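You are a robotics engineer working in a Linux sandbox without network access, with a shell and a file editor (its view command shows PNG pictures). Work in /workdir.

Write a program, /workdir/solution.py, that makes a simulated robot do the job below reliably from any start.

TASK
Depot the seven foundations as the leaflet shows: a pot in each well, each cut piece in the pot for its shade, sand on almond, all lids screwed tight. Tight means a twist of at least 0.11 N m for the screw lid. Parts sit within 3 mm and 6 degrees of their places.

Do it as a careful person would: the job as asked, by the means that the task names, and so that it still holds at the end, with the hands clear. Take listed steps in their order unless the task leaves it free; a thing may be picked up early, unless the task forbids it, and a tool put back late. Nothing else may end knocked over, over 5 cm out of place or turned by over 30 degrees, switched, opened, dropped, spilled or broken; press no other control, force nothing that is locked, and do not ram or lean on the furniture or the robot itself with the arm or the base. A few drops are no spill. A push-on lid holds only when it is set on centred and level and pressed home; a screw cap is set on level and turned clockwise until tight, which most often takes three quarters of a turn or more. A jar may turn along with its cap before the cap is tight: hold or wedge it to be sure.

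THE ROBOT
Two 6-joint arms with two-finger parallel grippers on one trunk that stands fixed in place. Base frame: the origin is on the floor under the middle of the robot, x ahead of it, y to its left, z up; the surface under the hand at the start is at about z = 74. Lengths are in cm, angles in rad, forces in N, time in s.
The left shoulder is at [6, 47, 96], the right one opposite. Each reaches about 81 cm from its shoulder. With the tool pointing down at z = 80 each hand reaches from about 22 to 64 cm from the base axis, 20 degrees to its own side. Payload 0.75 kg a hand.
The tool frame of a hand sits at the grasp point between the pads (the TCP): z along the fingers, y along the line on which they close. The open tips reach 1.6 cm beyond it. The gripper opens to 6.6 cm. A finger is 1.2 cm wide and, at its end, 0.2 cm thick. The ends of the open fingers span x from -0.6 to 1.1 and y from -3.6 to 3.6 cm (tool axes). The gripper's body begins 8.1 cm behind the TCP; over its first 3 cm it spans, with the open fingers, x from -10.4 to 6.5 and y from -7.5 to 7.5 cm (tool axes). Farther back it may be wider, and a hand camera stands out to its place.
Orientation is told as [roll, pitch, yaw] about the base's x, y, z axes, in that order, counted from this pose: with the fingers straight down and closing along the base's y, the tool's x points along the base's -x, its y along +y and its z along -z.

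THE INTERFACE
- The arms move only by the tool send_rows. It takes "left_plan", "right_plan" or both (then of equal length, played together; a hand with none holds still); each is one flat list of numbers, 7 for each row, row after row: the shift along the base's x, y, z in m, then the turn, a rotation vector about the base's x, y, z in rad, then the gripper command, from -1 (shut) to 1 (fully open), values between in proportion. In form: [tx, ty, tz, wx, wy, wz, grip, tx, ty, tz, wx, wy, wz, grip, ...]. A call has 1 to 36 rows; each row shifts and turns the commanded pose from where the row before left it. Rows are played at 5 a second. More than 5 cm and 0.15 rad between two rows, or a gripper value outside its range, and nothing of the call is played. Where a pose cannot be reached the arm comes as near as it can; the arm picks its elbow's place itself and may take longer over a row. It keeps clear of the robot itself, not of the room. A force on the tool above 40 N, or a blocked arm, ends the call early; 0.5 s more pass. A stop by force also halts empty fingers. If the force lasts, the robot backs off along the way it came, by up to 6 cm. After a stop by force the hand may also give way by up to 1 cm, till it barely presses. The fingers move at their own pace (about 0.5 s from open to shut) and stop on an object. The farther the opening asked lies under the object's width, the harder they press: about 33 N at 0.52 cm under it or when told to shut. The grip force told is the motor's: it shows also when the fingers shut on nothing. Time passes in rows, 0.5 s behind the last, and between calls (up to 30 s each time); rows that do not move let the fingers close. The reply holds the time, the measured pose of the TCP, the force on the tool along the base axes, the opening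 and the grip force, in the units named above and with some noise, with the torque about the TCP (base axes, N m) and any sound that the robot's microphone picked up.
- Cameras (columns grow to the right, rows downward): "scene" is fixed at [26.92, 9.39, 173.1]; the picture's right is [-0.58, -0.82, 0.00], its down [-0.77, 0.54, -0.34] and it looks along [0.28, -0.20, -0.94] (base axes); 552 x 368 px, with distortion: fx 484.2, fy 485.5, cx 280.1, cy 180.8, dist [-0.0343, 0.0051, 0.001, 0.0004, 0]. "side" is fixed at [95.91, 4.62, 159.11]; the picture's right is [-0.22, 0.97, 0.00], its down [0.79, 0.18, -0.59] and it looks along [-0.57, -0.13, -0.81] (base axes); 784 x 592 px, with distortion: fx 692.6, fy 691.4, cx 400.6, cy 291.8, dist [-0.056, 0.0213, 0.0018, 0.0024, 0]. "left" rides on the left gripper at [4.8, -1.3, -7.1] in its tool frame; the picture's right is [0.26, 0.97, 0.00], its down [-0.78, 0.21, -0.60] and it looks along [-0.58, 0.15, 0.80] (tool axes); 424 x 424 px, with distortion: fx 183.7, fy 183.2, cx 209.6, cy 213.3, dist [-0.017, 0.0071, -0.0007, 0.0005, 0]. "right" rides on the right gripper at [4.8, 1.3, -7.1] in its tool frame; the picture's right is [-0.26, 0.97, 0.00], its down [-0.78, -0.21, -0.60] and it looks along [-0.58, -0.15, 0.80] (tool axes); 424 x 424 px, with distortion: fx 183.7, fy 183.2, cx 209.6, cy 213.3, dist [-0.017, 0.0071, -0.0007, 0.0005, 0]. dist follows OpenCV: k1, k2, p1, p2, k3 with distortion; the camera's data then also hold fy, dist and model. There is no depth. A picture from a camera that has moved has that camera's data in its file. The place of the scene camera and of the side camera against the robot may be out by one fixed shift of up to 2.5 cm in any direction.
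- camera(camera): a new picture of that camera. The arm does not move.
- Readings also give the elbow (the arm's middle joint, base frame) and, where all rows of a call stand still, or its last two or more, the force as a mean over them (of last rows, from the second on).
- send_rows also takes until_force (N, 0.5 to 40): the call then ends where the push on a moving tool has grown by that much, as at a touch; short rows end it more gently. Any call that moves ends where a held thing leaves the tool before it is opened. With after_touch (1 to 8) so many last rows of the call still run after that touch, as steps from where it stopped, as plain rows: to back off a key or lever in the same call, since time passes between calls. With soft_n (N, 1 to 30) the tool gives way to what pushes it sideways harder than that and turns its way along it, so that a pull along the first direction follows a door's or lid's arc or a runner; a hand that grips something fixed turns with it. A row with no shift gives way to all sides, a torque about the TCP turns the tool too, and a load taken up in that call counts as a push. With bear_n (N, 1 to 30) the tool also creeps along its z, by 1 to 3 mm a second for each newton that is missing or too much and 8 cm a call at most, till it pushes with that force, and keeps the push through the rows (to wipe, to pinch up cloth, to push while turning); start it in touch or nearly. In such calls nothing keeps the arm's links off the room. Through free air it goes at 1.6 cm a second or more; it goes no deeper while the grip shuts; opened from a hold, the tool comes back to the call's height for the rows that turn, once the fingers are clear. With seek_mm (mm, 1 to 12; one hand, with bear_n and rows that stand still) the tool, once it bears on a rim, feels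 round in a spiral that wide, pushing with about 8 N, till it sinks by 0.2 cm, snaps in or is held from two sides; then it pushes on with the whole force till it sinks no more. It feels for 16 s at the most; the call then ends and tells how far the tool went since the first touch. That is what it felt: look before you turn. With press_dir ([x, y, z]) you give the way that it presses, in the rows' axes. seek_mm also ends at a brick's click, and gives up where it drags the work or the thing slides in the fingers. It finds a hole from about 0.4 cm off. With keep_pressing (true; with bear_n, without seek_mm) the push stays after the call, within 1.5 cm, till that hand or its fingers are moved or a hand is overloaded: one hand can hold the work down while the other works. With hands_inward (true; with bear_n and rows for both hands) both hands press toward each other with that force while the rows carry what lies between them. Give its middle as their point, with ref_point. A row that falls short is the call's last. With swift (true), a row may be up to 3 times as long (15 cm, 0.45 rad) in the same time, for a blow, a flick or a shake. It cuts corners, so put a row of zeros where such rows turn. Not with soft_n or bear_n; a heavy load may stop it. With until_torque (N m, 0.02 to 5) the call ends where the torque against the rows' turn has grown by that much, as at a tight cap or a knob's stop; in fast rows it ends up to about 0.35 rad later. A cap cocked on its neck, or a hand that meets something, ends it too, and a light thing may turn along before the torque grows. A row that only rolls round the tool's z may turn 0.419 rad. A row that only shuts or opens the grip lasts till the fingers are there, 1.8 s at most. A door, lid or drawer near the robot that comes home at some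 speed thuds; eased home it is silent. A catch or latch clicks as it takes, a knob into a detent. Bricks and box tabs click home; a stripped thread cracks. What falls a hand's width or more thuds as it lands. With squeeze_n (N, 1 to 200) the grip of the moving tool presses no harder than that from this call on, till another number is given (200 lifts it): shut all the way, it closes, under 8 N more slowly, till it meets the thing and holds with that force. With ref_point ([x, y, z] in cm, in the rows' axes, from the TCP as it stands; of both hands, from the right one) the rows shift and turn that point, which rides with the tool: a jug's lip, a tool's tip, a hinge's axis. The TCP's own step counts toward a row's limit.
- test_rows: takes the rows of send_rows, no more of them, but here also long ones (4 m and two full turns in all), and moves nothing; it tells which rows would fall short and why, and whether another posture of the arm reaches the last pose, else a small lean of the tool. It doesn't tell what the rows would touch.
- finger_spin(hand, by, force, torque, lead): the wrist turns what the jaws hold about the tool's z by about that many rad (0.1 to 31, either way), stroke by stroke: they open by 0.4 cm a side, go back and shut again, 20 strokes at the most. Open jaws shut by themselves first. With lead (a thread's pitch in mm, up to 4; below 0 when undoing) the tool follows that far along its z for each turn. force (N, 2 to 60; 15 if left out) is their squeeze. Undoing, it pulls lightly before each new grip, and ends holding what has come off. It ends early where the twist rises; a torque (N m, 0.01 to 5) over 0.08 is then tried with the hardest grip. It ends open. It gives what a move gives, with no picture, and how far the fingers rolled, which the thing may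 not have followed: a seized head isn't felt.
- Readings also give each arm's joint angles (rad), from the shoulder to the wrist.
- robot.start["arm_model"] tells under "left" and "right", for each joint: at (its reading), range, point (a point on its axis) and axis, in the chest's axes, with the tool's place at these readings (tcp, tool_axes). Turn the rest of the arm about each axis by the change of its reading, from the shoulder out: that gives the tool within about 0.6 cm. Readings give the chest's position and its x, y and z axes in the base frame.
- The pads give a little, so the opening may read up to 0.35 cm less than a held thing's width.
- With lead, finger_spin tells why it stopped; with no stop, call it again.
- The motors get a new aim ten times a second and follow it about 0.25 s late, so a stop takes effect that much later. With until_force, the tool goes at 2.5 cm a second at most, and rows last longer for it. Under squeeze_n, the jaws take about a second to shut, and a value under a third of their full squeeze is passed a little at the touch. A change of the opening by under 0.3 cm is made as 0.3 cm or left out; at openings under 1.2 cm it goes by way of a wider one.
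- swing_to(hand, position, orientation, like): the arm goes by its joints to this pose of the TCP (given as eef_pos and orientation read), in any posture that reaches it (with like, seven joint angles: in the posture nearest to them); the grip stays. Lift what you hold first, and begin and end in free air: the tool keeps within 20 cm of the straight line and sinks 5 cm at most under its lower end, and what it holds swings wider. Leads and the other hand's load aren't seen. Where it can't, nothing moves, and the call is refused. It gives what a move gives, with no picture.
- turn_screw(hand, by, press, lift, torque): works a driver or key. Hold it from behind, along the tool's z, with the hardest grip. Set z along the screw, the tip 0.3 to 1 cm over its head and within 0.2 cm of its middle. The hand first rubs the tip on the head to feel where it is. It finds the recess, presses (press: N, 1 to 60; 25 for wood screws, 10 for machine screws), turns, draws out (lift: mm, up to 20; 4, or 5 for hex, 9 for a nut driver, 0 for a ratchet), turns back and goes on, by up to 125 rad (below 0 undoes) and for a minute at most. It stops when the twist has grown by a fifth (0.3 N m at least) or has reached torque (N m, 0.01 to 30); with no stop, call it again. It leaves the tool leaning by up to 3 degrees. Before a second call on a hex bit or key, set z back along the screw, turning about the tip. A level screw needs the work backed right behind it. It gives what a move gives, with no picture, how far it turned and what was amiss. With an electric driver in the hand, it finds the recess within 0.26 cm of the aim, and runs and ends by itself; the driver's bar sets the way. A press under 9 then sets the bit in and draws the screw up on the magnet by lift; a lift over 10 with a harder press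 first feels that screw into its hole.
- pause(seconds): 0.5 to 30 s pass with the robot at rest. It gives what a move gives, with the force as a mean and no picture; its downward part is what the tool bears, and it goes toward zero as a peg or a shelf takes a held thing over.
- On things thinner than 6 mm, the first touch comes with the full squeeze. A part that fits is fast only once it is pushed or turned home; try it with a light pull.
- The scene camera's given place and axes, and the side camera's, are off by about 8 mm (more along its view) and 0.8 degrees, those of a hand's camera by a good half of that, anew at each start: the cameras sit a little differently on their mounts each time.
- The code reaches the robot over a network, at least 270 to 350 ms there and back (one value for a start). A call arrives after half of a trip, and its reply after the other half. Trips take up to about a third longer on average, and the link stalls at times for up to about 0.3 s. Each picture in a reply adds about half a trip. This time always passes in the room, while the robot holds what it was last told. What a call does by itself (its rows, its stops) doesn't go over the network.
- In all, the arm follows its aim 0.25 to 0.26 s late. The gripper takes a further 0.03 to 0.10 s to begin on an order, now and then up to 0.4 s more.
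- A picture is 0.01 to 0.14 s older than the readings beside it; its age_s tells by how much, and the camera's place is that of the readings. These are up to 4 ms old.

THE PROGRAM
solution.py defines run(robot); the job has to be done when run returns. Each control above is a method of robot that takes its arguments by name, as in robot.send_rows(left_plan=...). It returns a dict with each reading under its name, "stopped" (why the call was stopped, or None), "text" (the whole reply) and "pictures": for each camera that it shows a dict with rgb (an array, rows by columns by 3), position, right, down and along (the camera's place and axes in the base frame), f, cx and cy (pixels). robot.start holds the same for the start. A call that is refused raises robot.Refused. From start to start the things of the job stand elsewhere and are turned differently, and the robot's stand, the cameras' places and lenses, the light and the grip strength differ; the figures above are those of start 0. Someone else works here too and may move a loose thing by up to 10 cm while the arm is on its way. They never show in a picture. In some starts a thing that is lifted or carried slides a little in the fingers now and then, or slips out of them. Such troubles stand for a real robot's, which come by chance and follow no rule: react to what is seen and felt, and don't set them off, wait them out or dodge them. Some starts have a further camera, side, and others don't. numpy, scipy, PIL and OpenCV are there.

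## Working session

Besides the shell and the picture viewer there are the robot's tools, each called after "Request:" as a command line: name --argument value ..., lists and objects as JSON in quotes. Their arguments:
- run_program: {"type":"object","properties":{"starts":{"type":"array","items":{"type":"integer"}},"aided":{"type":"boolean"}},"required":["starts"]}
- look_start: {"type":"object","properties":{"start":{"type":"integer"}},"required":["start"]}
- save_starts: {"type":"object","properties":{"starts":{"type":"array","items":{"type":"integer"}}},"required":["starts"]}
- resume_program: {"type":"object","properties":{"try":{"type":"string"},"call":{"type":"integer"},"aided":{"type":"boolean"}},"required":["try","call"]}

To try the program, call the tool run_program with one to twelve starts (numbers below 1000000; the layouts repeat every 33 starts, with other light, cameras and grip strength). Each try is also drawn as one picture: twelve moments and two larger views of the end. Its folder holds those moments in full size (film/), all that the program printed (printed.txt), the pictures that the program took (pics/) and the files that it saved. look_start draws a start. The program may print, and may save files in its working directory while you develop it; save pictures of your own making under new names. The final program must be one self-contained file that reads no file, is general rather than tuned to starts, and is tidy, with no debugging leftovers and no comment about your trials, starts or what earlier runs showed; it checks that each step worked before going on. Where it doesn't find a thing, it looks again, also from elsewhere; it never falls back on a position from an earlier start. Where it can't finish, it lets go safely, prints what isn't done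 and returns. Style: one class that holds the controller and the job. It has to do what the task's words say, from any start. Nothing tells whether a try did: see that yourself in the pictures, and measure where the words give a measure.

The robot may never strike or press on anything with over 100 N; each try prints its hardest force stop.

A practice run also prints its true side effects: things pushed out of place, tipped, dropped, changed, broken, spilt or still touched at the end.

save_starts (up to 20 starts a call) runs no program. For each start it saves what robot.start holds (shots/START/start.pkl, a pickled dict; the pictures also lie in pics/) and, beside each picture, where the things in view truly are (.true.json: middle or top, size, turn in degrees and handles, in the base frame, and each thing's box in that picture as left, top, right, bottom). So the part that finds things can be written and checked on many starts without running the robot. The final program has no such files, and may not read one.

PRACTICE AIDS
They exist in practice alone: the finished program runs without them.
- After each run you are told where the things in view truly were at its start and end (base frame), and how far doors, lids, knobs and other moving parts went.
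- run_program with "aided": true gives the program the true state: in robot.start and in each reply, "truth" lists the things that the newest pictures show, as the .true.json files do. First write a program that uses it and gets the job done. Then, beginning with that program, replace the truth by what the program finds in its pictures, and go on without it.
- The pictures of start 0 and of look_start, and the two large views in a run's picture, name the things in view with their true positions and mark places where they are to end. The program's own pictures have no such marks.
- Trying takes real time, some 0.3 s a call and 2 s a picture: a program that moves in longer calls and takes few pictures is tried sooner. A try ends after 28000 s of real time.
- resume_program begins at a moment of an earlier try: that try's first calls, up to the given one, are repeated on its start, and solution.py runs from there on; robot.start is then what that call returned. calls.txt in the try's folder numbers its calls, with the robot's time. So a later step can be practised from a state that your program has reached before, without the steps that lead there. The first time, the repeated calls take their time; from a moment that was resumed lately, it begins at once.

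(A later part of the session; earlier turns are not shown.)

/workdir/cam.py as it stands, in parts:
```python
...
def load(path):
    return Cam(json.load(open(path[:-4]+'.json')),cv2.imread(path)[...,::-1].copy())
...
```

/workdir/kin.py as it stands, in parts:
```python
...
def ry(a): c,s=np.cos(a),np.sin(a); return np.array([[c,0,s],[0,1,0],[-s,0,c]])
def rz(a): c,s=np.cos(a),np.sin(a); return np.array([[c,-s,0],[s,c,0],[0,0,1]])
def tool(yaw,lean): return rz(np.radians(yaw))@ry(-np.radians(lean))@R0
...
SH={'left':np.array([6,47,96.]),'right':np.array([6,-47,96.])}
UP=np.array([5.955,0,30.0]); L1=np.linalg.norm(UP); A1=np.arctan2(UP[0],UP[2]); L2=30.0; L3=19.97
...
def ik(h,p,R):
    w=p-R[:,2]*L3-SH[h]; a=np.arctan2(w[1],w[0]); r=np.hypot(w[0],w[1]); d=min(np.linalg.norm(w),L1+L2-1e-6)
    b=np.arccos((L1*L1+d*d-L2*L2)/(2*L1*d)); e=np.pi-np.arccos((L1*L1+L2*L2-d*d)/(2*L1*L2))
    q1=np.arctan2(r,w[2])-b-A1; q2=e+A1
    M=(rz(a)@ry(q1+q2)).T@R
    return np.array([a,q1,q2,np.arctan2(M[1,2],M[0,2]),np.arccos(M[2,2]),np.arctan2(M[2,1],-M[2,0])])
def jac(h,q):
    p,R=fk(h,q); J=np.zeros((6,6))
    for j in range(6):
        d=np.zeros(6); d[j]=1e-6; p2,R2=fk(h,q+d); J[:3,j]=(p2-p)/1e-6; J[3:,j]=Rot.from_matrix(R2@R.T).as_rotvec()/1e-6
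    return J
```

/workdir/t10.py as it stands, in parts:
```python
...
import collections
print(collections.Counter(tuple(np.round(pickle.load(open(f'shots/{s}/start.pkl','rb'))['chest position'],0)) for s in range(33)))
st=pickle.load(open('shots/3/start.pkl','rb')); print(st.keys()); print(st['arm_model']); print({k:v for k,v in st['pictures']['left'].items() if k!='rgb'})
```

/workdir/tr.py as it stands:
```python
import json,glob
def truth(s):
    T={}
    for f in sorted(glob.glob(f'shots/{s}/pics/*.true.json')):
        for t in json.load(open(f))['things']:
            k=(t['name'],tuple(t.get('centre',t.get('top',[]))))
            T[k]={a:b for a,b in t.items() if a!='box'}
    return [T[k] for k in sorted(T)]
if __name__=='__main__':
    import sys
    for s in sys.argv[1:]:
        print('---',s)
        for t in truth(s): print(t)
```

View /workdir/v/a.png

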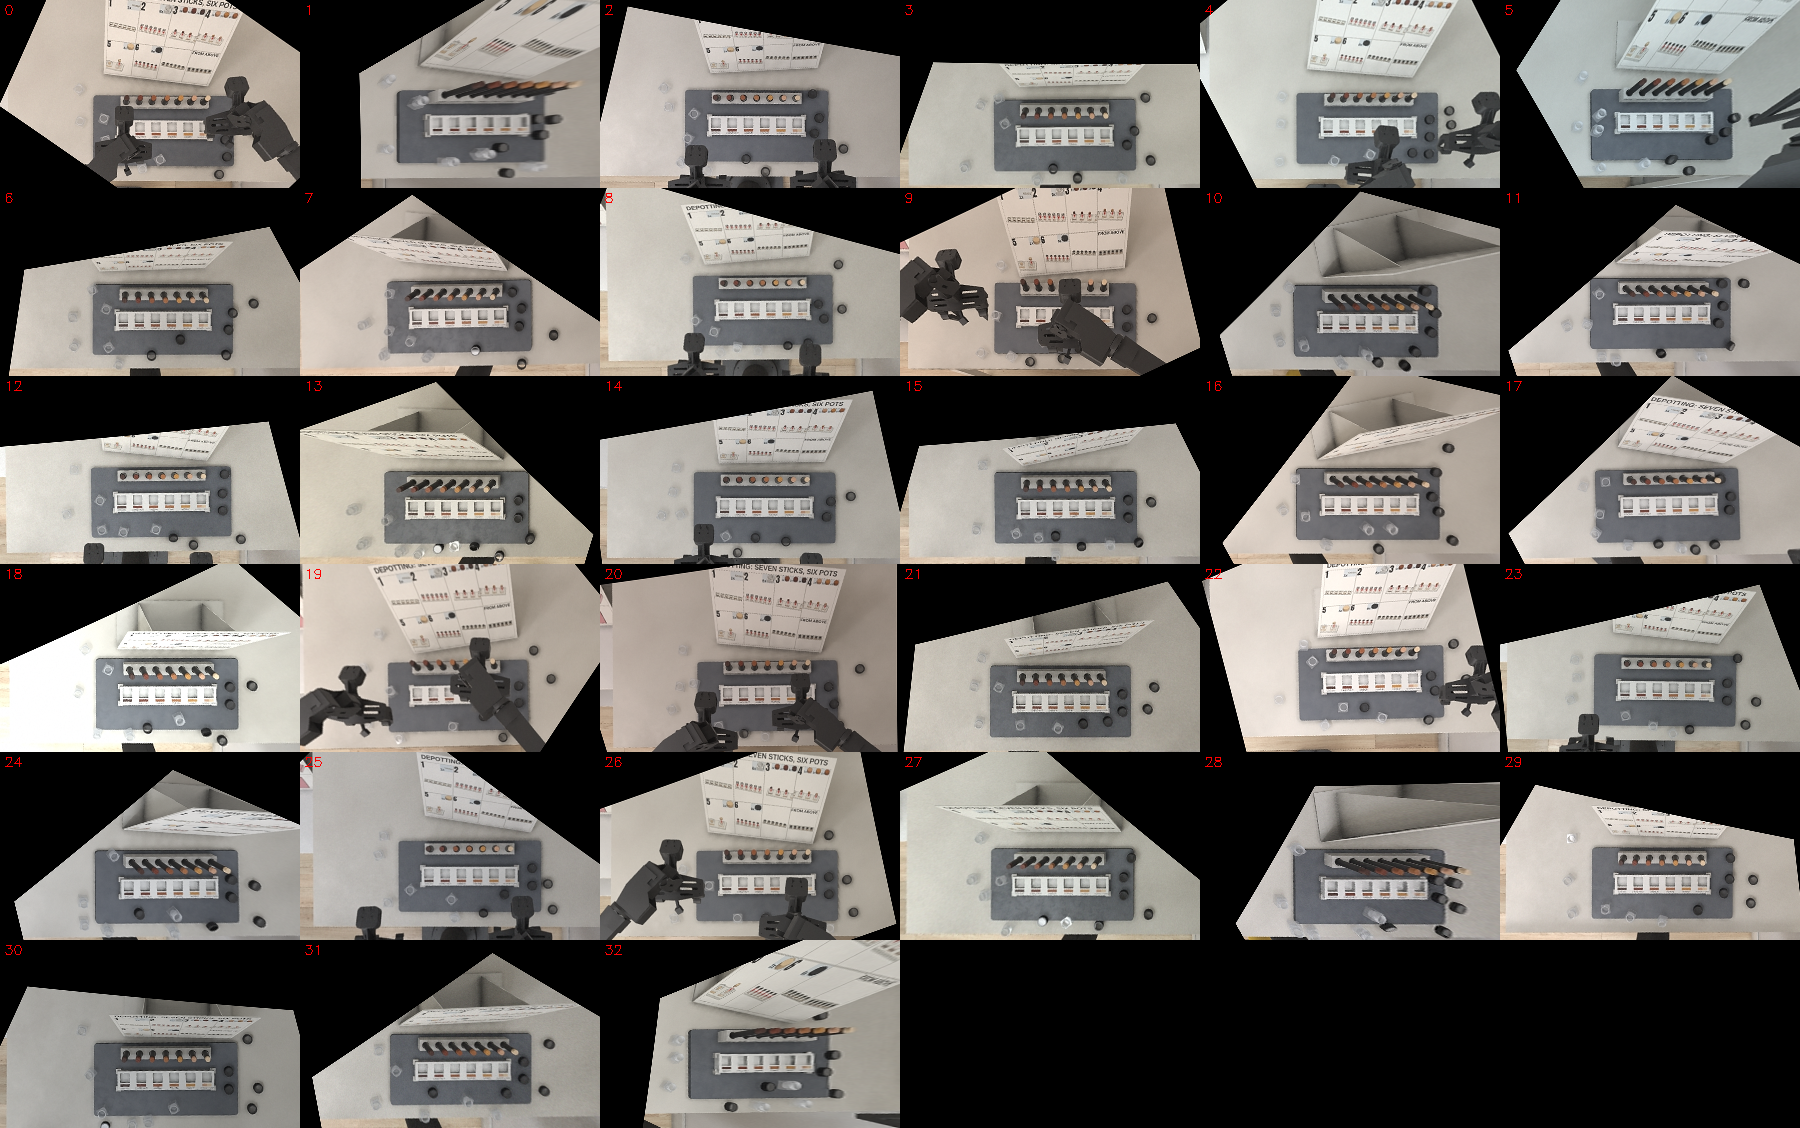

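```bash
mkdir -p /workdir/src; cd /workdir; cat > src/a_geo.py <<'E'
"""Depot seven foundations: pots into the palette's wells, pieces into the pots, lids screwed on.

Lengths are in cm and angles in rad.  A pose is a 4 x 4 matrix; a twist is a shift followed by a
rotation vector.  The work frame is the palette's: its origin lies under the middle of the row of
wells, y runs along the row and z is the height above the floor.
"""
import itertools
from types import SimpleNamespace as Record

import cv2
import numpy as np
from numpy.linalg import inv, norm
from scipy.spatial.transform import Rotation

X, Y, Z = np.eye(3)
DOWN = np.diag([-1.0, 1.0, -1.0])

# The work place.
TABLE_Z, MAT_Z, PALETTE_Z, RACK_Z, STICK_Z = 74.0, 74.8, 76.0, 76.95, 81.0
MAT = (-15.13, 12.88, -28.0, 28.0)
PALETTE = (-4.6, 2.64, -18.6, 18.6)
RACK = (7.32, 11.71, -17.2, 17.2)
WELL_Y = 6.3 * (2.5 - np.arange(6))
WELL_HALF, WELL_DEPTH = 1.88, 0.85
STICK_X, STICK_Y, STICK_RADIUS = 9.5, 5.0 * (3 - np.arange(7)), 0.98

# The arms.  Joints: azimuth, shoulder, elbow, forearm roll, wrist pitch, spin.
UPPER_ARM, FOREARM, HAND = np.array([5.955, 0.0, 30.0]), 30.0, 19.97
REACH = 59.0
JOINT_LOW = np.array([-2.6, -1.6, 0.3, -2.9, 0.25, -2.95])
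JOINT_HIGH = np.array([2.6, 1.15, 2.9, 2.9, 2.1, 2.95])
FRICTION_BAND = np.array([3.0, 15.0, 7.0, 4.0, 3.5, 3.5]) * 1e-3
OPEN = 6.6
TIP = np.array([0.31, 0.0, 1.66])
MOUNT = {"left": (4.8, -1.27, -7.05, -0.544, -0.418, 1.264), "right": (4.8, 1.27, -7.05, -0.448, -0.583, 1.759)}


# ---------------------------------------------------------------- poses and kinematics

def turn(vector):
    return cv2.Rodrigues(np.asarray(vector, float))[0]


def pose(position=(0, 0, 0), rotation=np.eye(3)):
    result = np.eye(4)
    result[:3, :3], result[:3, 3] = rotation, position
    return result


def carry(frame, points):
    return np.asarray(points, float) @ frame[:3, :3].T + frame[:3, 3]


def nudge(frame, twist, pivot=None):
    """The pose turned about the pivot (its own origin by default) and shifted."""
    pivot = frame[:3, 3] if pivot is None else pivot
    rotation = turn(twist[3:])
    return pose(pivot + rotation @ (frame[:3, 3] - pivot) + twist[:3], rotation @ frame[:3, :3])


def shifted(frame, shift):
    return pose(frame[:3, 3] + shift, frame[:3, :3])


def twist_between(start, end):
    return np.r_[end[:3, 3] - start[:3, 3], Rotation.from_matrix(end[:3, :3] @ start[:3, :3].T).as_rotvec()]


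def pointing(yaw, lean):
    """Tool axes with the fingers down, then leaning forward, then turned about the vertical."""
    return turn(yaw * Z) @ turn(-lean * Y) @ DOWN


def spread(shift, angle):
    """Covariance of a twist from its standard deviations."""
    return np.diag(np.r_[np.broadcast_to(shift, 3), np.broadcast_to(angle, 3)] ** 2.0)


def forward(q):
    """Pose of the tool in the shoulder's frame."""
    axes = turn(q[0] * Z) @ turn(q[1] * Y)
    elbow = axes @ UPPER_ARM
    axes = axes @ turn(q[2] * Y)
    wrist = elbow + FOREARM * axes[:, 2]
    axes = axes @ turn(q[3] * Z) @ turn(q[4] * Y) @ turn(q[5] * Z)
    return pose(wrist + HAND * axes[:, 2], axes)


def wrist_of(tool):
    return tool[:3, 3] - HAND * tool[:3, 2]


def arm_angles(wrist):
    """The first three joints, elbow up, for a place of the wrist."""
    upper, crank = norm(UPPER_ARM), np.arctan2(UPPER_ARM[0], UPPER_ARM[2])
    span = np.clip(norm(wrist), 1.0, upper + FOREARM - 1e-6)
    lift = np.arccos((upper ** 2 + span ** 2 - FOREARM ** 2) / (2 * upper * span))
    bend = np.arccos((span ** 2 - upper ** 2 - FOREARM ** 2) / (2 * upper * FOREARM))
    slope = np.arctan2(norm(wrist[:2]), wrist[2])
    return np.array([np.arctan2(wrist[1], wrist[0]), slope - lift - crank, bend + crank])


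def backward(tool):
    """Joints for a pose of the tool in the shoulder's frame."""
    q = arm_angles(wrist_of(tool))
    rest = (turn(q[0] * Z) @ turn((q[1] + q[2]) * Y)).T @ tool[:3, :3]
    return np.r_[q, np.arctan2(rest[1, 2], rest[0, 2]), np.arccos(np.clip(rest[2, 2], -1, 1)),
                 np.arctan2(rest[2, 1], -rest[2, 0])]


def jacobian(function, q):
    base = function(q)
    return np.array([twist_between(base, function(q + step)) for step in 1e-5 * np.eye(len(q))]).T / 1e-5


# ---------------------------------------------------------------- pictures

def make_view(picture):
    axes = np.array([picture["right"], picture["down"], picture["along"]], float).T
    u, _, vt = np.linalg.svd(axes)
    rgb = np.asarray(picture["rgb"], np.float32)
    return Record(pose=pose(picture["position"], u @ vt), rgb=rgb, grey=rgb.mean(2),
                  focal=np.array([picture["f"], picture.get("fy", picture["f"])]),
                  centre=np.array([picture["cx"], picture["cy"]]), lens=np.array(picture.get("dist", np.zeros(5))),
                  hidden=np.zeros(rgb.shape[:2], np.uint8))


def altered(record, **changes):
    return Record(**{**vars(record), **changes})


def project(view, points):
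    local = (points - view.pose[:3, 3]) @ view.pose[:3, :3]
    depth = np.maximum(local[..., 2], 1e-3)
    x, y = local[..., 0] / depth, local[..., 1] / depth
    k1, k2, p1, p2 = view.lens[:4]
    r2 = np.minimum(x * x + y * y, 4.0)
    scale = 1 + r2 * (k1 + r2 * k2)
    pixels = np.stack([x * scale + 2 * p1 * x * y + p2 * (r2 + 2 * x * x),
                       y * scale + 2 * p2 * x * y + p1 * (r2 + 2 * y * y)], -1)
    return np.clip(pixels * view.focal + view.centre, -4000, 4000)


def sample(image, pixels, method=cv2.INTER_CUBIC):
    flat = pixels.reshape(-1, 2).astype(np.float32)
    padded = np.concatenate([flat, np.zeros((1024 - len(flat) % 1024, 2), np.float32)]).reshape(-1, 1024, 2)
    values = cv2.remap(image, padded, None, method, borderMode=cv2.BORDER_REPLICATE)
    return values.reshape((-1,) + image.shape[2:])[:len(flat)].reshape(pixels.shape[:-1] + image.shape[2:])


def in_sight(view, pixels, margin=3):
    size = np.array(view.grey.shape[::-1])
    inside = ((pixels > margin) & (pixels < size - 1 - margin)).all(-1)
    return inside & (sample(view.hidden, pixels, cv2.INTER_NEAREST) == 0)


def hide(view, hulls, margin=3):
    """A copy of the view in which the given convex bodies are masked."""
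    mask = np.zeros_like(view.hidden)
    for points in hulls:
        if ((points - view.pose[:3, 3]) @ view.pose[:3, 2]).max() > 1:
            cv2.fillConvexPoly(mask, cv2.convexHull(project(view, points).round().astype(np.int32)), 1)
    return altered(view, hidden=view.hidden | cv2.dilate(mask, np.ones((2 * margin + 1,) * 2, np.uint8)))


def plane_grid(area, height, step):
    x, y = np.meshgrid(np.arange(area[0], area[1], step), np.arange(area[2], area[3], step), indexing="ij")
    return np.stack([x, y, np.full_like(x, height)], -1)


# ---------------------------------------------------------------- edge models
# An edge model has one row for each sample: its point, the edge's direction and the brighter side.

def line_edge(start, end, bright, count, trim=0.05):
    start, end = np.array(start, float), np.array(end, float)
    points = start + np.linspace(trim, 1 - trim, count)[:, None] * (end - start)
    return np.c_[points, np.tile(np.r_[(end - start) / norm(end - start), bright], (count, 1))]


def rectangle_edges(area, height, inward, step, trim):
    x0, x1, y0, y1 = area
    corners = np.array([[x0, y0, height], [x1, y0, height], [x1, y1, height], [x0, y1, height]])
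    edges = []
    for start, end in zip(corners, np.roll(corners, -1, 0)):
        length = norm(end - start)
        edges.append(line_edge(start, end, inward * np.cross(Z, end - start) / length,
                               max(2, int(length / step)), min(trim / length, 0.35)))
    return np.concatenate(edges)


def well_area(index):
    return -WELL_HALF, WELL_HALF, WELL_Y[index] - WELL_HALF, WELL_Y[index] + WELL_HALF


PALETTE_EDGES = np.concatenate(
    [rectangle_edges(PALETTE, PALETTE_Z, 1, 0.6, 1.9)]
    + [rectangle_edges((-3.26, -2.28, y - 1.79, y + 1.79), PALETTE_Z, -1, 0.45, 0.3) for y in WELL_Y]
    + [rectangle_edges(well_area(index), PALETTE_Z, -1, 0.6, 0.45) for index in range(6)])
FIXED_EDGES = np.concatenate([PALETTE_EDGES, rectangle_edges(MAT, MAT_Z, -1, 1.2, 2.1),
                              rectangle_edges(RACK, RACK_Z, 1, 0.9, 0.5)])


def flanks(centre, radius, low, high, eye, count, outward=1):
    """The two outlines of an upright cylinder."""
    away = (centre - eye) * (1, 1, 0)
    distance = max(norm(away), radius * 1.01)
    away, sine = away / max(norm(away), 1e-9), radius / distance
    normals = [side * np.cross(Z, away) * np.sqrt(1 - sine ** 2) - away * sine for side in (1, -1)]
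    return np.concatenate([line_edge(centre + radius * n + low * Z, centre + radius * n + high * Z, outward * n, count)
                           for n in normals])


def fixture_edges(eye):
    return np.concatenate([FIXED_EDGES] + [flanks(np.array([STICK_X, y, 0]), STICK_RADIUS, RACK_Z + 0.9,
                                                  STICK_Z - 0.3, eye, 6) for y in STICK_Y])


def finger_edges(width):
    """Outlines of both fingers in the tool's frame."""
    edges = []
    for side in (1, -1):
        near, far, far_root, outer, outer_root = np.array(
            [[0.793, 0, 1.68], [-0.166, 0, 1.656], [-2.406, 0.615, -4.5], [0.793, 0.21, 1.68], [1.543, 1.771, -2]]
        ) * (1, side, 1) + side * width / 2 * Y
        edges += [line_edge(far, far_root, -side * Y, 24, 0.03), line_edge(outer, outer_root, Z, 24, 0.03),
                  line_edge(near, far, -side * Y, 8, 0.25)]
    return np.concatenate(edges)


def finger_hulls(width):
    hull = np.array([[0.8, 0, 1.68], [0.8, 0.21, 1.68], [-0.17, 0, 1.66], [-2.4, 0.6, -4.5], [-3, 0.8, -6.3],
                     [1.54, 1.77, -2], [2.2, 3.6, -2.6], [2.2, 7, -2.6], [1.8, 0.5, -4.5], [-1, 1, -7.5], [0, 7, -6]])
    return [(hull + width / 2 * Y) * (1, side, 1) for side in (1, -1)]


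# ---------------------------------------------------------------- fitting models to pictures

def edge_pixels(view, frame, edges):
    """Visible samples of an edge model: points, pixels and normals toward the brighter side."""
    points = carry(frame, edges[:, :3])
    pixels = project(view, points)
    along = project(view, carry(frame, edges[:, :3] + 0.01 * edges[:, 3:6])) - pixels
    bright = project(view, carry(frame, edges[:, :3] + 0.01 * edges[:, 6:9])) - pixels
    normals = np.c_[-along[:, 1], along[:, 0]] / (norm(along, axis=1, keepdims=True) + 1e-12)
    normals *= np.where((normals * bright).sum(1) < 0, -1, 1)[:, None]
    seen = in_sight(view, pixels) & ((points - view.pose[:3, 3]) @ view.pose[:3, 2] > 1)
    return points[seen], pixels[seen], normals[seen], seen


def find_steps(image, pixels, normals, reach, least):
    """Offsets along the normals to the nearest strong rise in brightness, and whether there is one."""
    offsets = np.arange(-reach - 1.5, reach + 1.51, 0.5)
    across = np.c_[-normals[:, 1], normals[:, 0]]
    profile = sum(sample(image, (pixels + k * across)[:, None] + offsets[:, None] * normals[:, None])
                  for k in (-1, 0, 1)) / 3
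    slope, offsets = (profile[:, 4:] - profile[:, :-4]) / 2, offsets[2:-2]
    best = np.argmax((slope * np.exp(-0.5 * (offsets / (1.5 * reach)) ** 2))[:, 1:-1], 1) + 1
    before, peak, after = (slope[np.arange(len(best)), best + k] for k in (-1, 0, 1))
    found = (peak >= before) & (peak >= after) & (peak > least)
    return np.where(found, offsets[best] + 0.25 * (before - after) / np.minimum(before - 2 * peak + after, -1e-6), 0), found


def pixel_gradients(view, points, pixels, normals, pivot):
    """How far each sample moves along its normal for a twist of the body about the pivot."""
    by_shift = np.stack([((project(view, points + 1e-3 * axis) - pixels) * normals).sum(1) for axis in np.eye(3)], 1) / 1e-3
    return np.c_[by_shift, np.cross(points - pivot, by_shift)]


def fit_edges(views, shape, frame, covariance, reaches, pivot=None, least=3.0, noise=0.5):
    """Refine the pose of a body whose edge model is shape(eye), from a guess of the given covariance."""
    pivot = frame[:3, 3] if pivot is None else pivot
    prior, twist = inv(covariance), np.zeros(6)
    for reach in reaches:
        current, parts = nudge(frame, twist, pivot), []
        for view in views:
            edges = shape(carry(inv(current), view.pose[:3, 3]))
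            points, pixels, normals, _ = edge_pixels(view, current, edges)
            parts.append((pixel_gradients(view, points, pixels, normals, pivot + twist[:3]),
                          *find_steps(view.grey, pixels, normals, reach, least)))
        gradients, offsets, found = (np.concatenate(column) for column in zip(*parts))
        step = np.zeros(6)
        for _ in range(4):
            weights = found / (1 + ((offsets - gradients @ step) / (0.3 * reach)) ** 2) ** 2 / noise ** 2
            information = gradients.T @ (gradients * weights[:, None])
            step = np.linalg.solve(information + prior, gradients.T @ (weights * offsets) - prior @ twist)
        twist = twist + step
    matched = int((found & (np.abs(offsets - gradients @ step) < 1)).sum())
    return Record(pose=nudge(frame, twist, pivot), twist=twist, information=information, matched=matched,
                  share=matched / max(len(found), 1), covariance=inv(information + prior))


def search_fixture(view, centre, span, yaws, tilts):
    """Find the fixture in a picture whose camera pose is only roughly known.  Returns the best fit."""
    step, eye = 0.3, view.pose[:3, 3]
    half = np.array([6.0, 20.0])
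    template = np.zeros((*np.ceil(2 * half / step).astype(int), 2), np.float32)
    np.add.at(template, tuple(((PALETTE_EDGES[:, :2] + half) / step).round().astype(int).T), PALETTE_EDGES[:, 6:8])
    grid = plane_grid((-half[0] - span, half[0] + span, -half[1] - span, half[1] + span), PALETTE_Z, step)
    guesses = []
    for yaw, roll, pitch in itertools.product(yaws, tilts, tilts):
        frame = nudge(pose((*centre[:2], 0), turn(yaw * Z)), np.array([0, 0, 0, roll, pitch, 0]), eye)
        pixels = project(view, carry(frame, grid))
        flat = cv2.GaussianBlur(np.log(sample(view.grey, pixels, cv2.INTER_LINEAR) + 20), (0, 0), 1.0)
        slopes = np.dstack(np.gradient(flat))
        slopes *= (in_sight(view, pixels) / (norm(slopes, axis=2) + 0.02))[..., None]
        scores = cv2.matchTemplate(slopes.astype(np.float32), template, cv2.TM_CCORR)
        cell = np.unravel_index(scores.argmax(), scores.shape)
        guesses.append((scores.max(), frame @ pose((*(np.array(cell) * step - span), 0))))
    guesses.sort(key=lambda guess: -guess[0])
    fits = [fit_edges([view], fixture_edges, frame, spread(2.0, 0.08), (8, 6, 4, 3, 2, 2, 1.5),
                      carry(frame, PALETTE_Z * Z)) for _, frame in guesses[:4]]
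    return max(fits, key=lambda fit: fit.matched)
E
cat > t12.py <<'E'
import pickle,time,sys
exec(open('src/a_geo.py').read())
from tr import truth
np.set_printoptions(precision=2,suppress=True,linewidth=200)
for s in range(33):
    st=pickle.load(open(f'shots/{s}/start.pkl','rb')); T=truth(s)
    org=np.array([t['centre'] for t in T if 'cut' in t['name']]).mean(0)-[9.5,0,0]
    out=f'{s:2d}'
    for cam in('scene','side','left','right'):
        if cam not in st['pictures']: out+=' '*36; continue
        v=make_view(st['pictures'][cam]); t0=time.time()
        if cam in MOUNT:
            m=MOUNT[cam]; tool=v.pose@inv(pose(m[:3],turn(m[3:]))); v=hide(v,[carry(tool,h) for h in finger_hulls(6.6)])
            f=search_fixture(v,org+[2,-2,0],8,np.radians([-6,-3,0,3,6]),np.radians([-4,0,4]))
        else: f=search_fixture(v,np.array([48,0.]),28,np.radians(np.arange(-30,31,3)),[0])
        p=carry(f.pose,76*Z)
        out+=f' |{cam[:2]} {f.matched:3d} {f.share:.2f} {p[0]-org[0]:5.1f}{p[1]-org[1]:5.1f}{p[2]-76:5.1f} {np.degrees(norm(twist_between(np.eye(4),f.pose)[3:])):3.1f} {time.time()-t0:.1f}'
    print(out)
E
python t12.py
```

```text
 0 |sc 501 0.71  -1.0 -0.1  0.2 0.6 0.3 |si 568 0.80  -1.6  0.4  0.6 0.5 0.3 |le 190 0.82  -0.8 -0.2  0.3 1.1 0.2 |ri 340 0.81   1.1  0.5  0.1 4.8 0.2
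 1 |sc 494 0.70   0.4  0.1  1.2 0.5 0.3 |si 601 0.85   0.4 -1.2  0.8 0.9 0.3 |le 199 0.87  -0.2 -1.6  1.0 4.0 0.2 |ri 289 0.79   0.3 -1.4  0.5 1.8 0.2
 2 |sc 597 0.85   1.1  2.5  1.9 0.3 0.3 |si 378 0.54  -0.2  0.9  2.8 0.8 0.2 |le 375 0.85  -1.0  2.3 -0.9 3.3 0.2 |ri 367 0.87  -1.3  1.1  0.1 3.0 0.2
 3 |sc 628 0.89  -2.1 -0.7  0.9 0.9 0.2 |si 376 0.53  -3.6  0.9  1.2 1.4 0.3 |le 224 0.84  -0.5 -0.1  0.8 3.8 0.2 |ri 315 0.85  -1.1 -0.9 -0.5 2.2 0.2
 4 |sc 534 0.76  -0.2 -1.3  1.0 0.4 0.3 |si 558 0.79  -1.4 -0.6  2.8 0.7 0.2 |le 274 0.71  -0.2  1.4 -0.9 5.4 0.2 |ri 432 0.91  -2.0 -1.4 -0.3 3.3 0.2
 5 |sc 562 0.80   1.1  1.5  0.6 1.0 0.2 |si 550 0.78   1.3  1.7  1.0 0.7 0.3 |le 187 0.81  -0.7 -0.8  1.0 4.9 0.2 |ri 355 0.84  -1.4 -0.9 -0.2 7.4 0.2
 6 |sc 636 0.90  -1.1  0.0  0.1 0.6 0.2 |si 355 0.50  -1.6 -0.9  0.2 1.4 0.3 |le  84 0.36   0.2  4.9 -0.4 4.3 0.2 |ri 316 0.79  -1.2 -0.4  0.4 2.8 0.2
 7 |sc 645 0.91   1.0  0.5  1.8 0.9 0.3 |si 343 0.49  -1.1  0.9  1.6 0.5 0.3 |le 214 0.79  -0.0 -0.1  0.6 3.6 0.2 |ri 285 0.85  -0.0 -0.6 -0.9 1.0 0.2
 8 |sc 590 0.84   2.5  0.0 -0.5 0.6 0.3 |si 532 0.75   0.9  0.2  0.3 0.8 0.3 |le 187 0.80  -0.8  1.0  0.1 2.6 0.2 |ri 378 0.85  -2.7  2.1 -0.8 5.3 0.2
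 9 |sc 388 0.55  -1.0 -1.0  0.6 0.9 0.3 |si 559 0.79  -0.5 -0.9  0.2 0.6 0.3 |le 199 0.84  -0.3 -0.3 -0.4 5.5 0.2 |ri 340 0.71  -0.2 -0.5  0.3 1.6 0.2
10 |sc 607 0.86  -0.6  0.4  1.2 0.2 0.3 |si 543 0.77  -1.8  0.3  0.6 1.5 0.3 |le 180 0.83  -2.1 -2.8  1.0 5.4 0.2 |ri 369 0.81  -0.0 -0.5  0.2 1.8 0.2
11 |sc 632 0.90   1.7  1.5  0.6 0.9 0.2 |si 444 0.63   0.4  3.1  3.3 1.0 0.3 |le 156 0.82   0.8 -0.3  0.1 2.7 0.2 |ri 309 0.83  -1.0  1.0  0.2 4.0 0.2
12 |sc 588 0.83   1.0  0.7 -0.3 0.7 0.3 |si 485 0.69   1.3  1.0 -0.1 0.7 0.3 |le 172 0.81  -0.8 -0.2 -0.6 3.6 0.2 |ri 409 0.86   0.2  0.1 -0.4 2.1 0.2
13 |sc 633 0.90  -0.1  1.3  1.6 0.3 0.3 |si 427 0.60  -0.2  1.0  1.6 1.8 0.3 |le 257 0.81  -2.4 -0.7 -0.6 3.5 0.2 |ri 301 0.83  -0.7  0.6  0.4 2.1 0.2
14 |sc 602 0.85  -1.2 -0.5  1.0 1.2 0.2 |si 516 0.73   0.4 -0.3  0.7 0.5 0.3 |le 168 0.88   0.2 -1.7  1.2 3.0 0.2 |ri 325 0.72   2.0  1.2  1.5 5.9 0.2
15 |sc 631 0.89  -0.5 -0.9  1.1 0.6 0.3 |si 440 0.62  -1.7  0.2  1.2 0.3 0.3 |le 290 0.86  -2.2 -2.6 -0.1 5.6 0.2 |ri 255 0.86  -0.2  0.6  0.4 0.8 0.2
16 |sc 626 0.89   1.2 -0.4  1.7 0.3 0.3 |si 502 0.71   0.8  1.2  0.8 0.3 0.3 |le 234 0.81  -1.4  0.3  0.8 1.5 0.2 |ri 415 0.87   0.4 -0.3  0.0 2.6 0.2
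17 |sc 616 0.87   0.4 -0.7  1.9 1.6 0.3 |si 487 0.69   1.3  1.5  0.8 1.2 0.3 |le 361 0.83  -2.6  0.1 -1.3 6.0 0.2 |ri 331 0.84   0.5 -1.4 -1.5 3.2 0.2
18 |sc 647 0.92   0.1 -1.1  0.9 0.4 0.2 |si 460 0.65   1.1 -0.2  0.5 1.0 0.3 |le 294 0.71  -2.6 -1.9  0.4 3.5 0.2 |ri 365 0.84  -0.2 -2.1 -0.2 4.4 0.2
19 |sc 378 0.54  -1.5  1.9  0.1 1.3 0.2 |si 610 0.86   0.2  0.8  1.5 0.5 0.3 |le 184 0.74   0.4  0.5  0.1 1.6 0.2 |ri 400 0.87  -1.7 -0.3 -0.2 4.0 0.2
20 |sc 507 0.72  -1.4 -1.8 -0.3 1.0 0.3 |si 572 0.81  -0.9 -1.5  0.9 0.7 0.3 |le 274 0.83   1.4  1.5  0.1 3.5 0.2 |ri 320 0.82  -0.2  0.1  0.0 0.7 0.2
21 |sc 651 0.92  -3.2  1.0  0.3 1.3 0.3 |si 574 0.81  -1.7  0.0  1.6 1.1 0.3 |le 166 0.91  -1.6 -0.3 -0.7 3.6 0.2 |ri 443 0.84   0.5 -2.2 -0.2 5.3 0.2
22 |sc 615 0.87   3.1 -2.0  3.1 1.9 0.3 |si 606 0.86  -0.5  0.5  3.0 0.6 0.3 |le   0 0.00  -4.6-11.3  7.0 8.2 0.2 |ri 385 0.87  -0.2 -0.6  1.1 1.3 0.2
23 |sc 589 0.83   1.0 -0.6  1.2 0.7 0.3 |si 453 0.64   1.0  0.2  1.6 0.8 0.3 |le 202 0.83  -1.0 -0.2 -0.4 3.8 0.2 |ri 375 0.72  -0.3 -1.3  0.7 1.3 0.2
24 |sc 622 0.88  -1.0  0.0  1.6 0.9 0.3 |si 528 0.75  -0.6 -0.3  0.4 0.8 0.3 |le 246 0.84   1.8 -0.1  0.2 3.5 0.2 |ri 249 0.79   0.7 -0.6 -0.8 3.0 0.2
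25 |sc 585 0.83   1.8 -2.6  1.6 1.2 0.3 |si 546 0.77   1.4  0.1  1.1 0.4 0.3 |le 248 0.88  -2.6 -1.5 -0.3 3.7 0.2 |ri 343 0.84   0.2 -0.5 -0.2 1.8 0.2
26 |sc 499 0.71  -2.3 -1.5  0.7 0.9 0.3 |si 609 0.86   1.1 -1.5  1.2 0.3 0.3 |le 197 0.83   1.3 -0.0 -0.4 2.4 0.2 |ri 376 0.86  -3.0  2.5 -0.9 5.8 0.2
27 |sc 641 0.91  -0.5 -0.6  1.6 0.8 0.3 |si 557 0.79  -1.8  0.6  1.0 1.3 0.3 |le 239 0.85  -0.2  0.1 -0.5 1.1 0.2 |ri 345 0.78   1.6 -1.5 -1.3 5.9 0.2
28 |sc 522 0.74  -1.0  1.1  1.6 0.6 0.3 |si 339 0.48  -1.7  2.6  1.7 1.4 0.3 |le 252 0.84  -0.4 -0.6 -0.1 1.9 0.2 |ri 324 0.80   0.1 -4.0 -2.0 4.9 0.2
29 |sc 637 0.90  -0.9  0.2  0.2 0.7 0.3 |si 324 0.46   0.5  0.4  2.4 0.9 0.3 |le 247 0.83  -0.6 -1.3  1.1 2.3 0.2 |ri 431 0.86  -0.4 -0.4 -0.7 1.8 0.2
30 |sc 642 0.91  -3.0 -1.1  2.0 1.3 0.3 |si 406 0.58   0.1 -1.3  0.1 0.6 0.3 |le 247 0.85   0.2  0.3 -0.9 2.4 0.2 |ri 357 0.90  -1.7  1.8  1.8 3.0 0.2
31 |sc 638 0.90   0.4  1.4  0.8 0.8 0.3 |si 546 0.77   0.2  1.0  0.3 0.9 0.3 |le 258 0.84   0.5  0.8  0.1 3.9 0.2 |ri 374 0.86  -1.3  0.4  0.3 3.1 0.2
32 |sc 529 0.75   1.9  0.8 -0.5 0.6 0.3 |si 638 0.90   1.4  1.0  1.4 0.1 0.3 |le 189 0.84   1.5  0.8  1.0 5.2 0.2 |ri 368 0.89  -2.5  2.8  0.6 5.1 0.2
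```

```bash
cd /workdir; cat > t13.py <<'E'
from kin import *
import pickle
np.set_printoptions(precision=1,suppress=True,linewidth=200)
def levers(h,q):
    R=rz(q[0])@ry(q[1]); e=R@UP; R=R@ry(q[2]); w=e+R[:,2]*L2; R4=R@rz(q[3]); R5=R4@ry(q[4]); R6=R5@rz(q[5])
    hand=w+R5[:,2]*9-R6[:,0]*1.0; u=rz(q[0])[:,0]
    t2=(0.8*e@u/2+0.8*(e+w)@u/2+1.0*hand@u)/100; t3=(0.8*(w-e)@u/2+1.0*(hand-e)@u)/40
    m=np.cross(hand-w,[0,0,-1])/9
    return np.array([0,t2,t3,m@R[:,2],m@R4[:,1],m@R5[:,2]])
for s in (0,9,14):
    L=pickle.load(open(f'runs/006_start{s}/log.pkl','rb')); st=pickle.load(open(f'shots/{s}/start.pkl','rb'))
    for h in('left','right'):
        A=[];B=[];prev=pose(st,h); qp=ik(h,*prev); info=[]
        for e in L:
            if e[0]=='go' and e[1]==h:
                r=e[4]; p,R=pose(r,h); q=ik(h,p,R); qc=ik(h,e[2],e[3]); J=jac(h,qc)
                d=e[2]-prev[0]; w=Rot.from_matrix(e[3]@prev[1].T).as_rotvec(); 
                n=max(np.linalg.norm(d)/3,np.linalg.norm(w)/.14,1)
                qb=ik(h,e[2]-d*min(1,1.5/n),Rot.from_rotvec(-w*min(1,1.5/n)).as_matrix()@e[3]); dq=qc-qb; mv=q-qp
                prev=(e[2],e[3]); qp=q
                reach=np.linalg.norm(e[2]-e[3][:,2]*L3-SH[h])
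                if reach>59.5: continue
                Ji=np.linalg.inv(J); lv=levers(h,q)
                for j in range(6):
                    if abs(dq[j])>0.012 and abs(mv[j])>0.015 and mv[j]*dq[j]>0:
                        a=np.zeros(24); a[:6]=-Ji[j]*[.1,.1,.1,.001,.001,.001]*1000; a[6+j]=1; a[12+j]=np.sign(dq[j]); a[18+j]=lv[j]
                        A.append(a);B.append((qc-q)[j]*1000); info.append((j,reach))
        A=np.array(A);B=np.array(B);info=np.array(info)
        for nm,sd in(('b,w',[1e-3]*6+[30]*12+[1e-3]*6),('c,w',[10]*3+[30]*3+[1e-3]*6+[30]*6+[1e-3]*6),('c,b,w,g',[10]*3+[30]*3+[5]*6+[30]*6+[15]*6)):
            sd=np.array(sd); x=np.linalg.solve(A.T@A/4+np.diag(1/sd**2),A.T@B/4); r=B-A@x
            print(s,h,nm,'rms',np.array([r[info[:,0]==j].std() for j in range(6)]),'c',x[:6],'w',x[12:18],*( ['b',x[6:12],'g',x[18:]] if 'g' in nm else []))
        print('    start ori',np.array(st[h+'_orientation'])*1000,st[h+'_eef_pos'])
E
python t13.py
```

```text
0 left b,w rms [ 3.5  7.2 11.8  8.7 13.9  6.3] c [ 0.  0.  0. -0.  0. -0.] w [ 0.2 11.7  8.2 -0.6  5.8  1. ]
0 left c,w rms [ 3.7  6.2 10.8  9.5 11.2  5.9] c [-1.4  0.1 -0.9  0.5 14.  -7.8] w [ 0.1 11.5  8.6 -3.1  5.  -0.8]
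0 left c,b,w,g rms [4.1 3.9 6.6 4.1 6.6 4.3] c [  2.6  -0.2   7.6  -3.6 -12.  -37. ] w [ 0.4 13.5  7.   3.1  5.4  0.2] b [  2.    3.6   3.2  13.2 -15.8  30.4] g [  0.  -25.3  -7.6  28.7  29.3   3. ]
    start ori [14.  9. -3.] [34.53, 6.94, 98.57]
0 right b,w rms [ 5.1  7.2 12.7 12.2 12.6  8.6] c [-0. -0. -0.  0. -0.  0.] w [ 0.4 10.2 10.  -5.4  4.  -2.7]
0 right c,w rms [ 5.1  7.  11.8 10.9 11.   7.4] c [ 0.2 -0.1 -0.2  4.2  1.4  6. ] w [ 0.6  9.9  9.8 -4.1  2.1 -1.4]
0 right c,b,w,g rms [ 5.   6.  10.   5.9  7.1  6.6] c [-0.3 -0.1  4.7 11.6 -6.7 24.8] w [ 1.2 11.6  8.4  4.5  3.6  0.7] b [ -1.3  -2.   -4.9   1.6 -17.  -23.2] g [  0.  -20.5  10.8  37.5  28.5   7.2]
    start ori [-9. 16.  4.] [41.91, -23.03, 98.84]
9 left b,w rms [3.6 4.8 7.2 8.3 8.5 6.6] c [-0.  0. -0. -0. -0. -0.] w [-0.2 11.5  9.1 -0.9  4.3 -0.1]
9 left c,w rms [3.6 5.  7.3 8.7 8.  6.8] c [-2.2  0.2 -3.   3.5 10.6 -3.5] w [-0.3 11.   9.2 -2.4  3.5 -0.6]
9 left c,b,w,g rms [3.6 3.7 5.6 5.  5.8 5.6] c [ -2.   -1.7   3.4  -4.3  -6.2 -20.9] w [ 0.1 13.1  7.5  3.3  3.6  1.3] b [ -4.1   2.9   4.9   6.3 -14.1  13.5] g [  0.  -24.4  -1.9  25.3  16.    5.2]
    start ori [ 8. 12. -4.] [37.44, 18.38, 100.87]
9 right b,w rms [ 4.1  8.  14.5  8.7 16.8  7.9] c [ 0. -0. -0.  0.  0.  0.] w [-0.6 10.9  8.3 -1.   3.1 -0.3]
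9 right c,w rms [ 3.7  7.4 13.   7.5 13.6  6.6] c [-0.7 -1.8 -1.3  2.2  8.4  7.8] w [ 0.1 10.1  7.5 -1.   2.1  0.3]
9 right c,b,w,g rms [ 4.1  5.9  9.8  5.3 10.   5.8] c [ 3.3 -3.4  5.3  4.8 -9.1 32.7] w [ 0.4 12.3  6.7  4.1  2.7  2.4] b [ -7.3   2.4  -2.   -6.1 -10.  -32.9] g [  0.  -22.   -1.8  12.5  14.2   3. ]
    start ori [-14.   7.   4.] [26.78, -10.73, 107.61]
14 left b,w rms [ 4.9  5.6  9.5  9.7 12.4  8. ] c [ 0.  0. -0. -0. -0. -0.] w [-0.  11.9  8.6 -1.2  5.1 -0.7]
14 left c,w rms [ 5.1  5.3  8.2  9.5 10.2  7.2] c [-2.   1.2 -3.4  1.3 13.4 -5.5] w [ 0.1 11.1  8.  -2.7  4.1 -0.7]
14 left c,b,w,g rms [5.3 3.4 5.8 4.7 6.8 5.9] c [  0.2  -0.3   1.7  -7.2  -2.1 -27.9] w [ 0.3 13.3  6.9  3.3  4.9  0.7] b [  1.   12.3   4.6   2.5 -17.7  25.5] g [  0.  -28.1  -7.2  26.9  27.8   3.5]
    start ori [14. 10. -4.] [32.8, 13.02, 102.58]
14 right b,w rms [ 3.8  7.4 14.5 10.1 17.   9.5] c [ 0. -0.  0.  0.  0.  0.] w [ 0.9  9.1  7.1 -0.4  3.2  1.2]
14 right c,w rms [ 3.6  6.7 13.3  8.2 14.1  7.2] c [-1.3 -1.5 -1.1  0.1 11.1  7.4] w [ 1.3  8.5  6.7 -2.1  3.3 -0. ]
14 right c,b,w,g rms [ 3.6  5.2 10.6  6.8 10.1  7.2] c [-1.1 -2.4  4.   1.1  2.1 35. ] w [ 1.7 10.1  5.5  2.4  2.7  1.1] b [ -2.2  -2.5   3.9  -0.4  -7.2 -33.1] g [  0.  -17.7  -0.1  18.   25.3   2.7]
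    start ori [-14.   7.   4.] [26.62, -11.23, 106.77]
```

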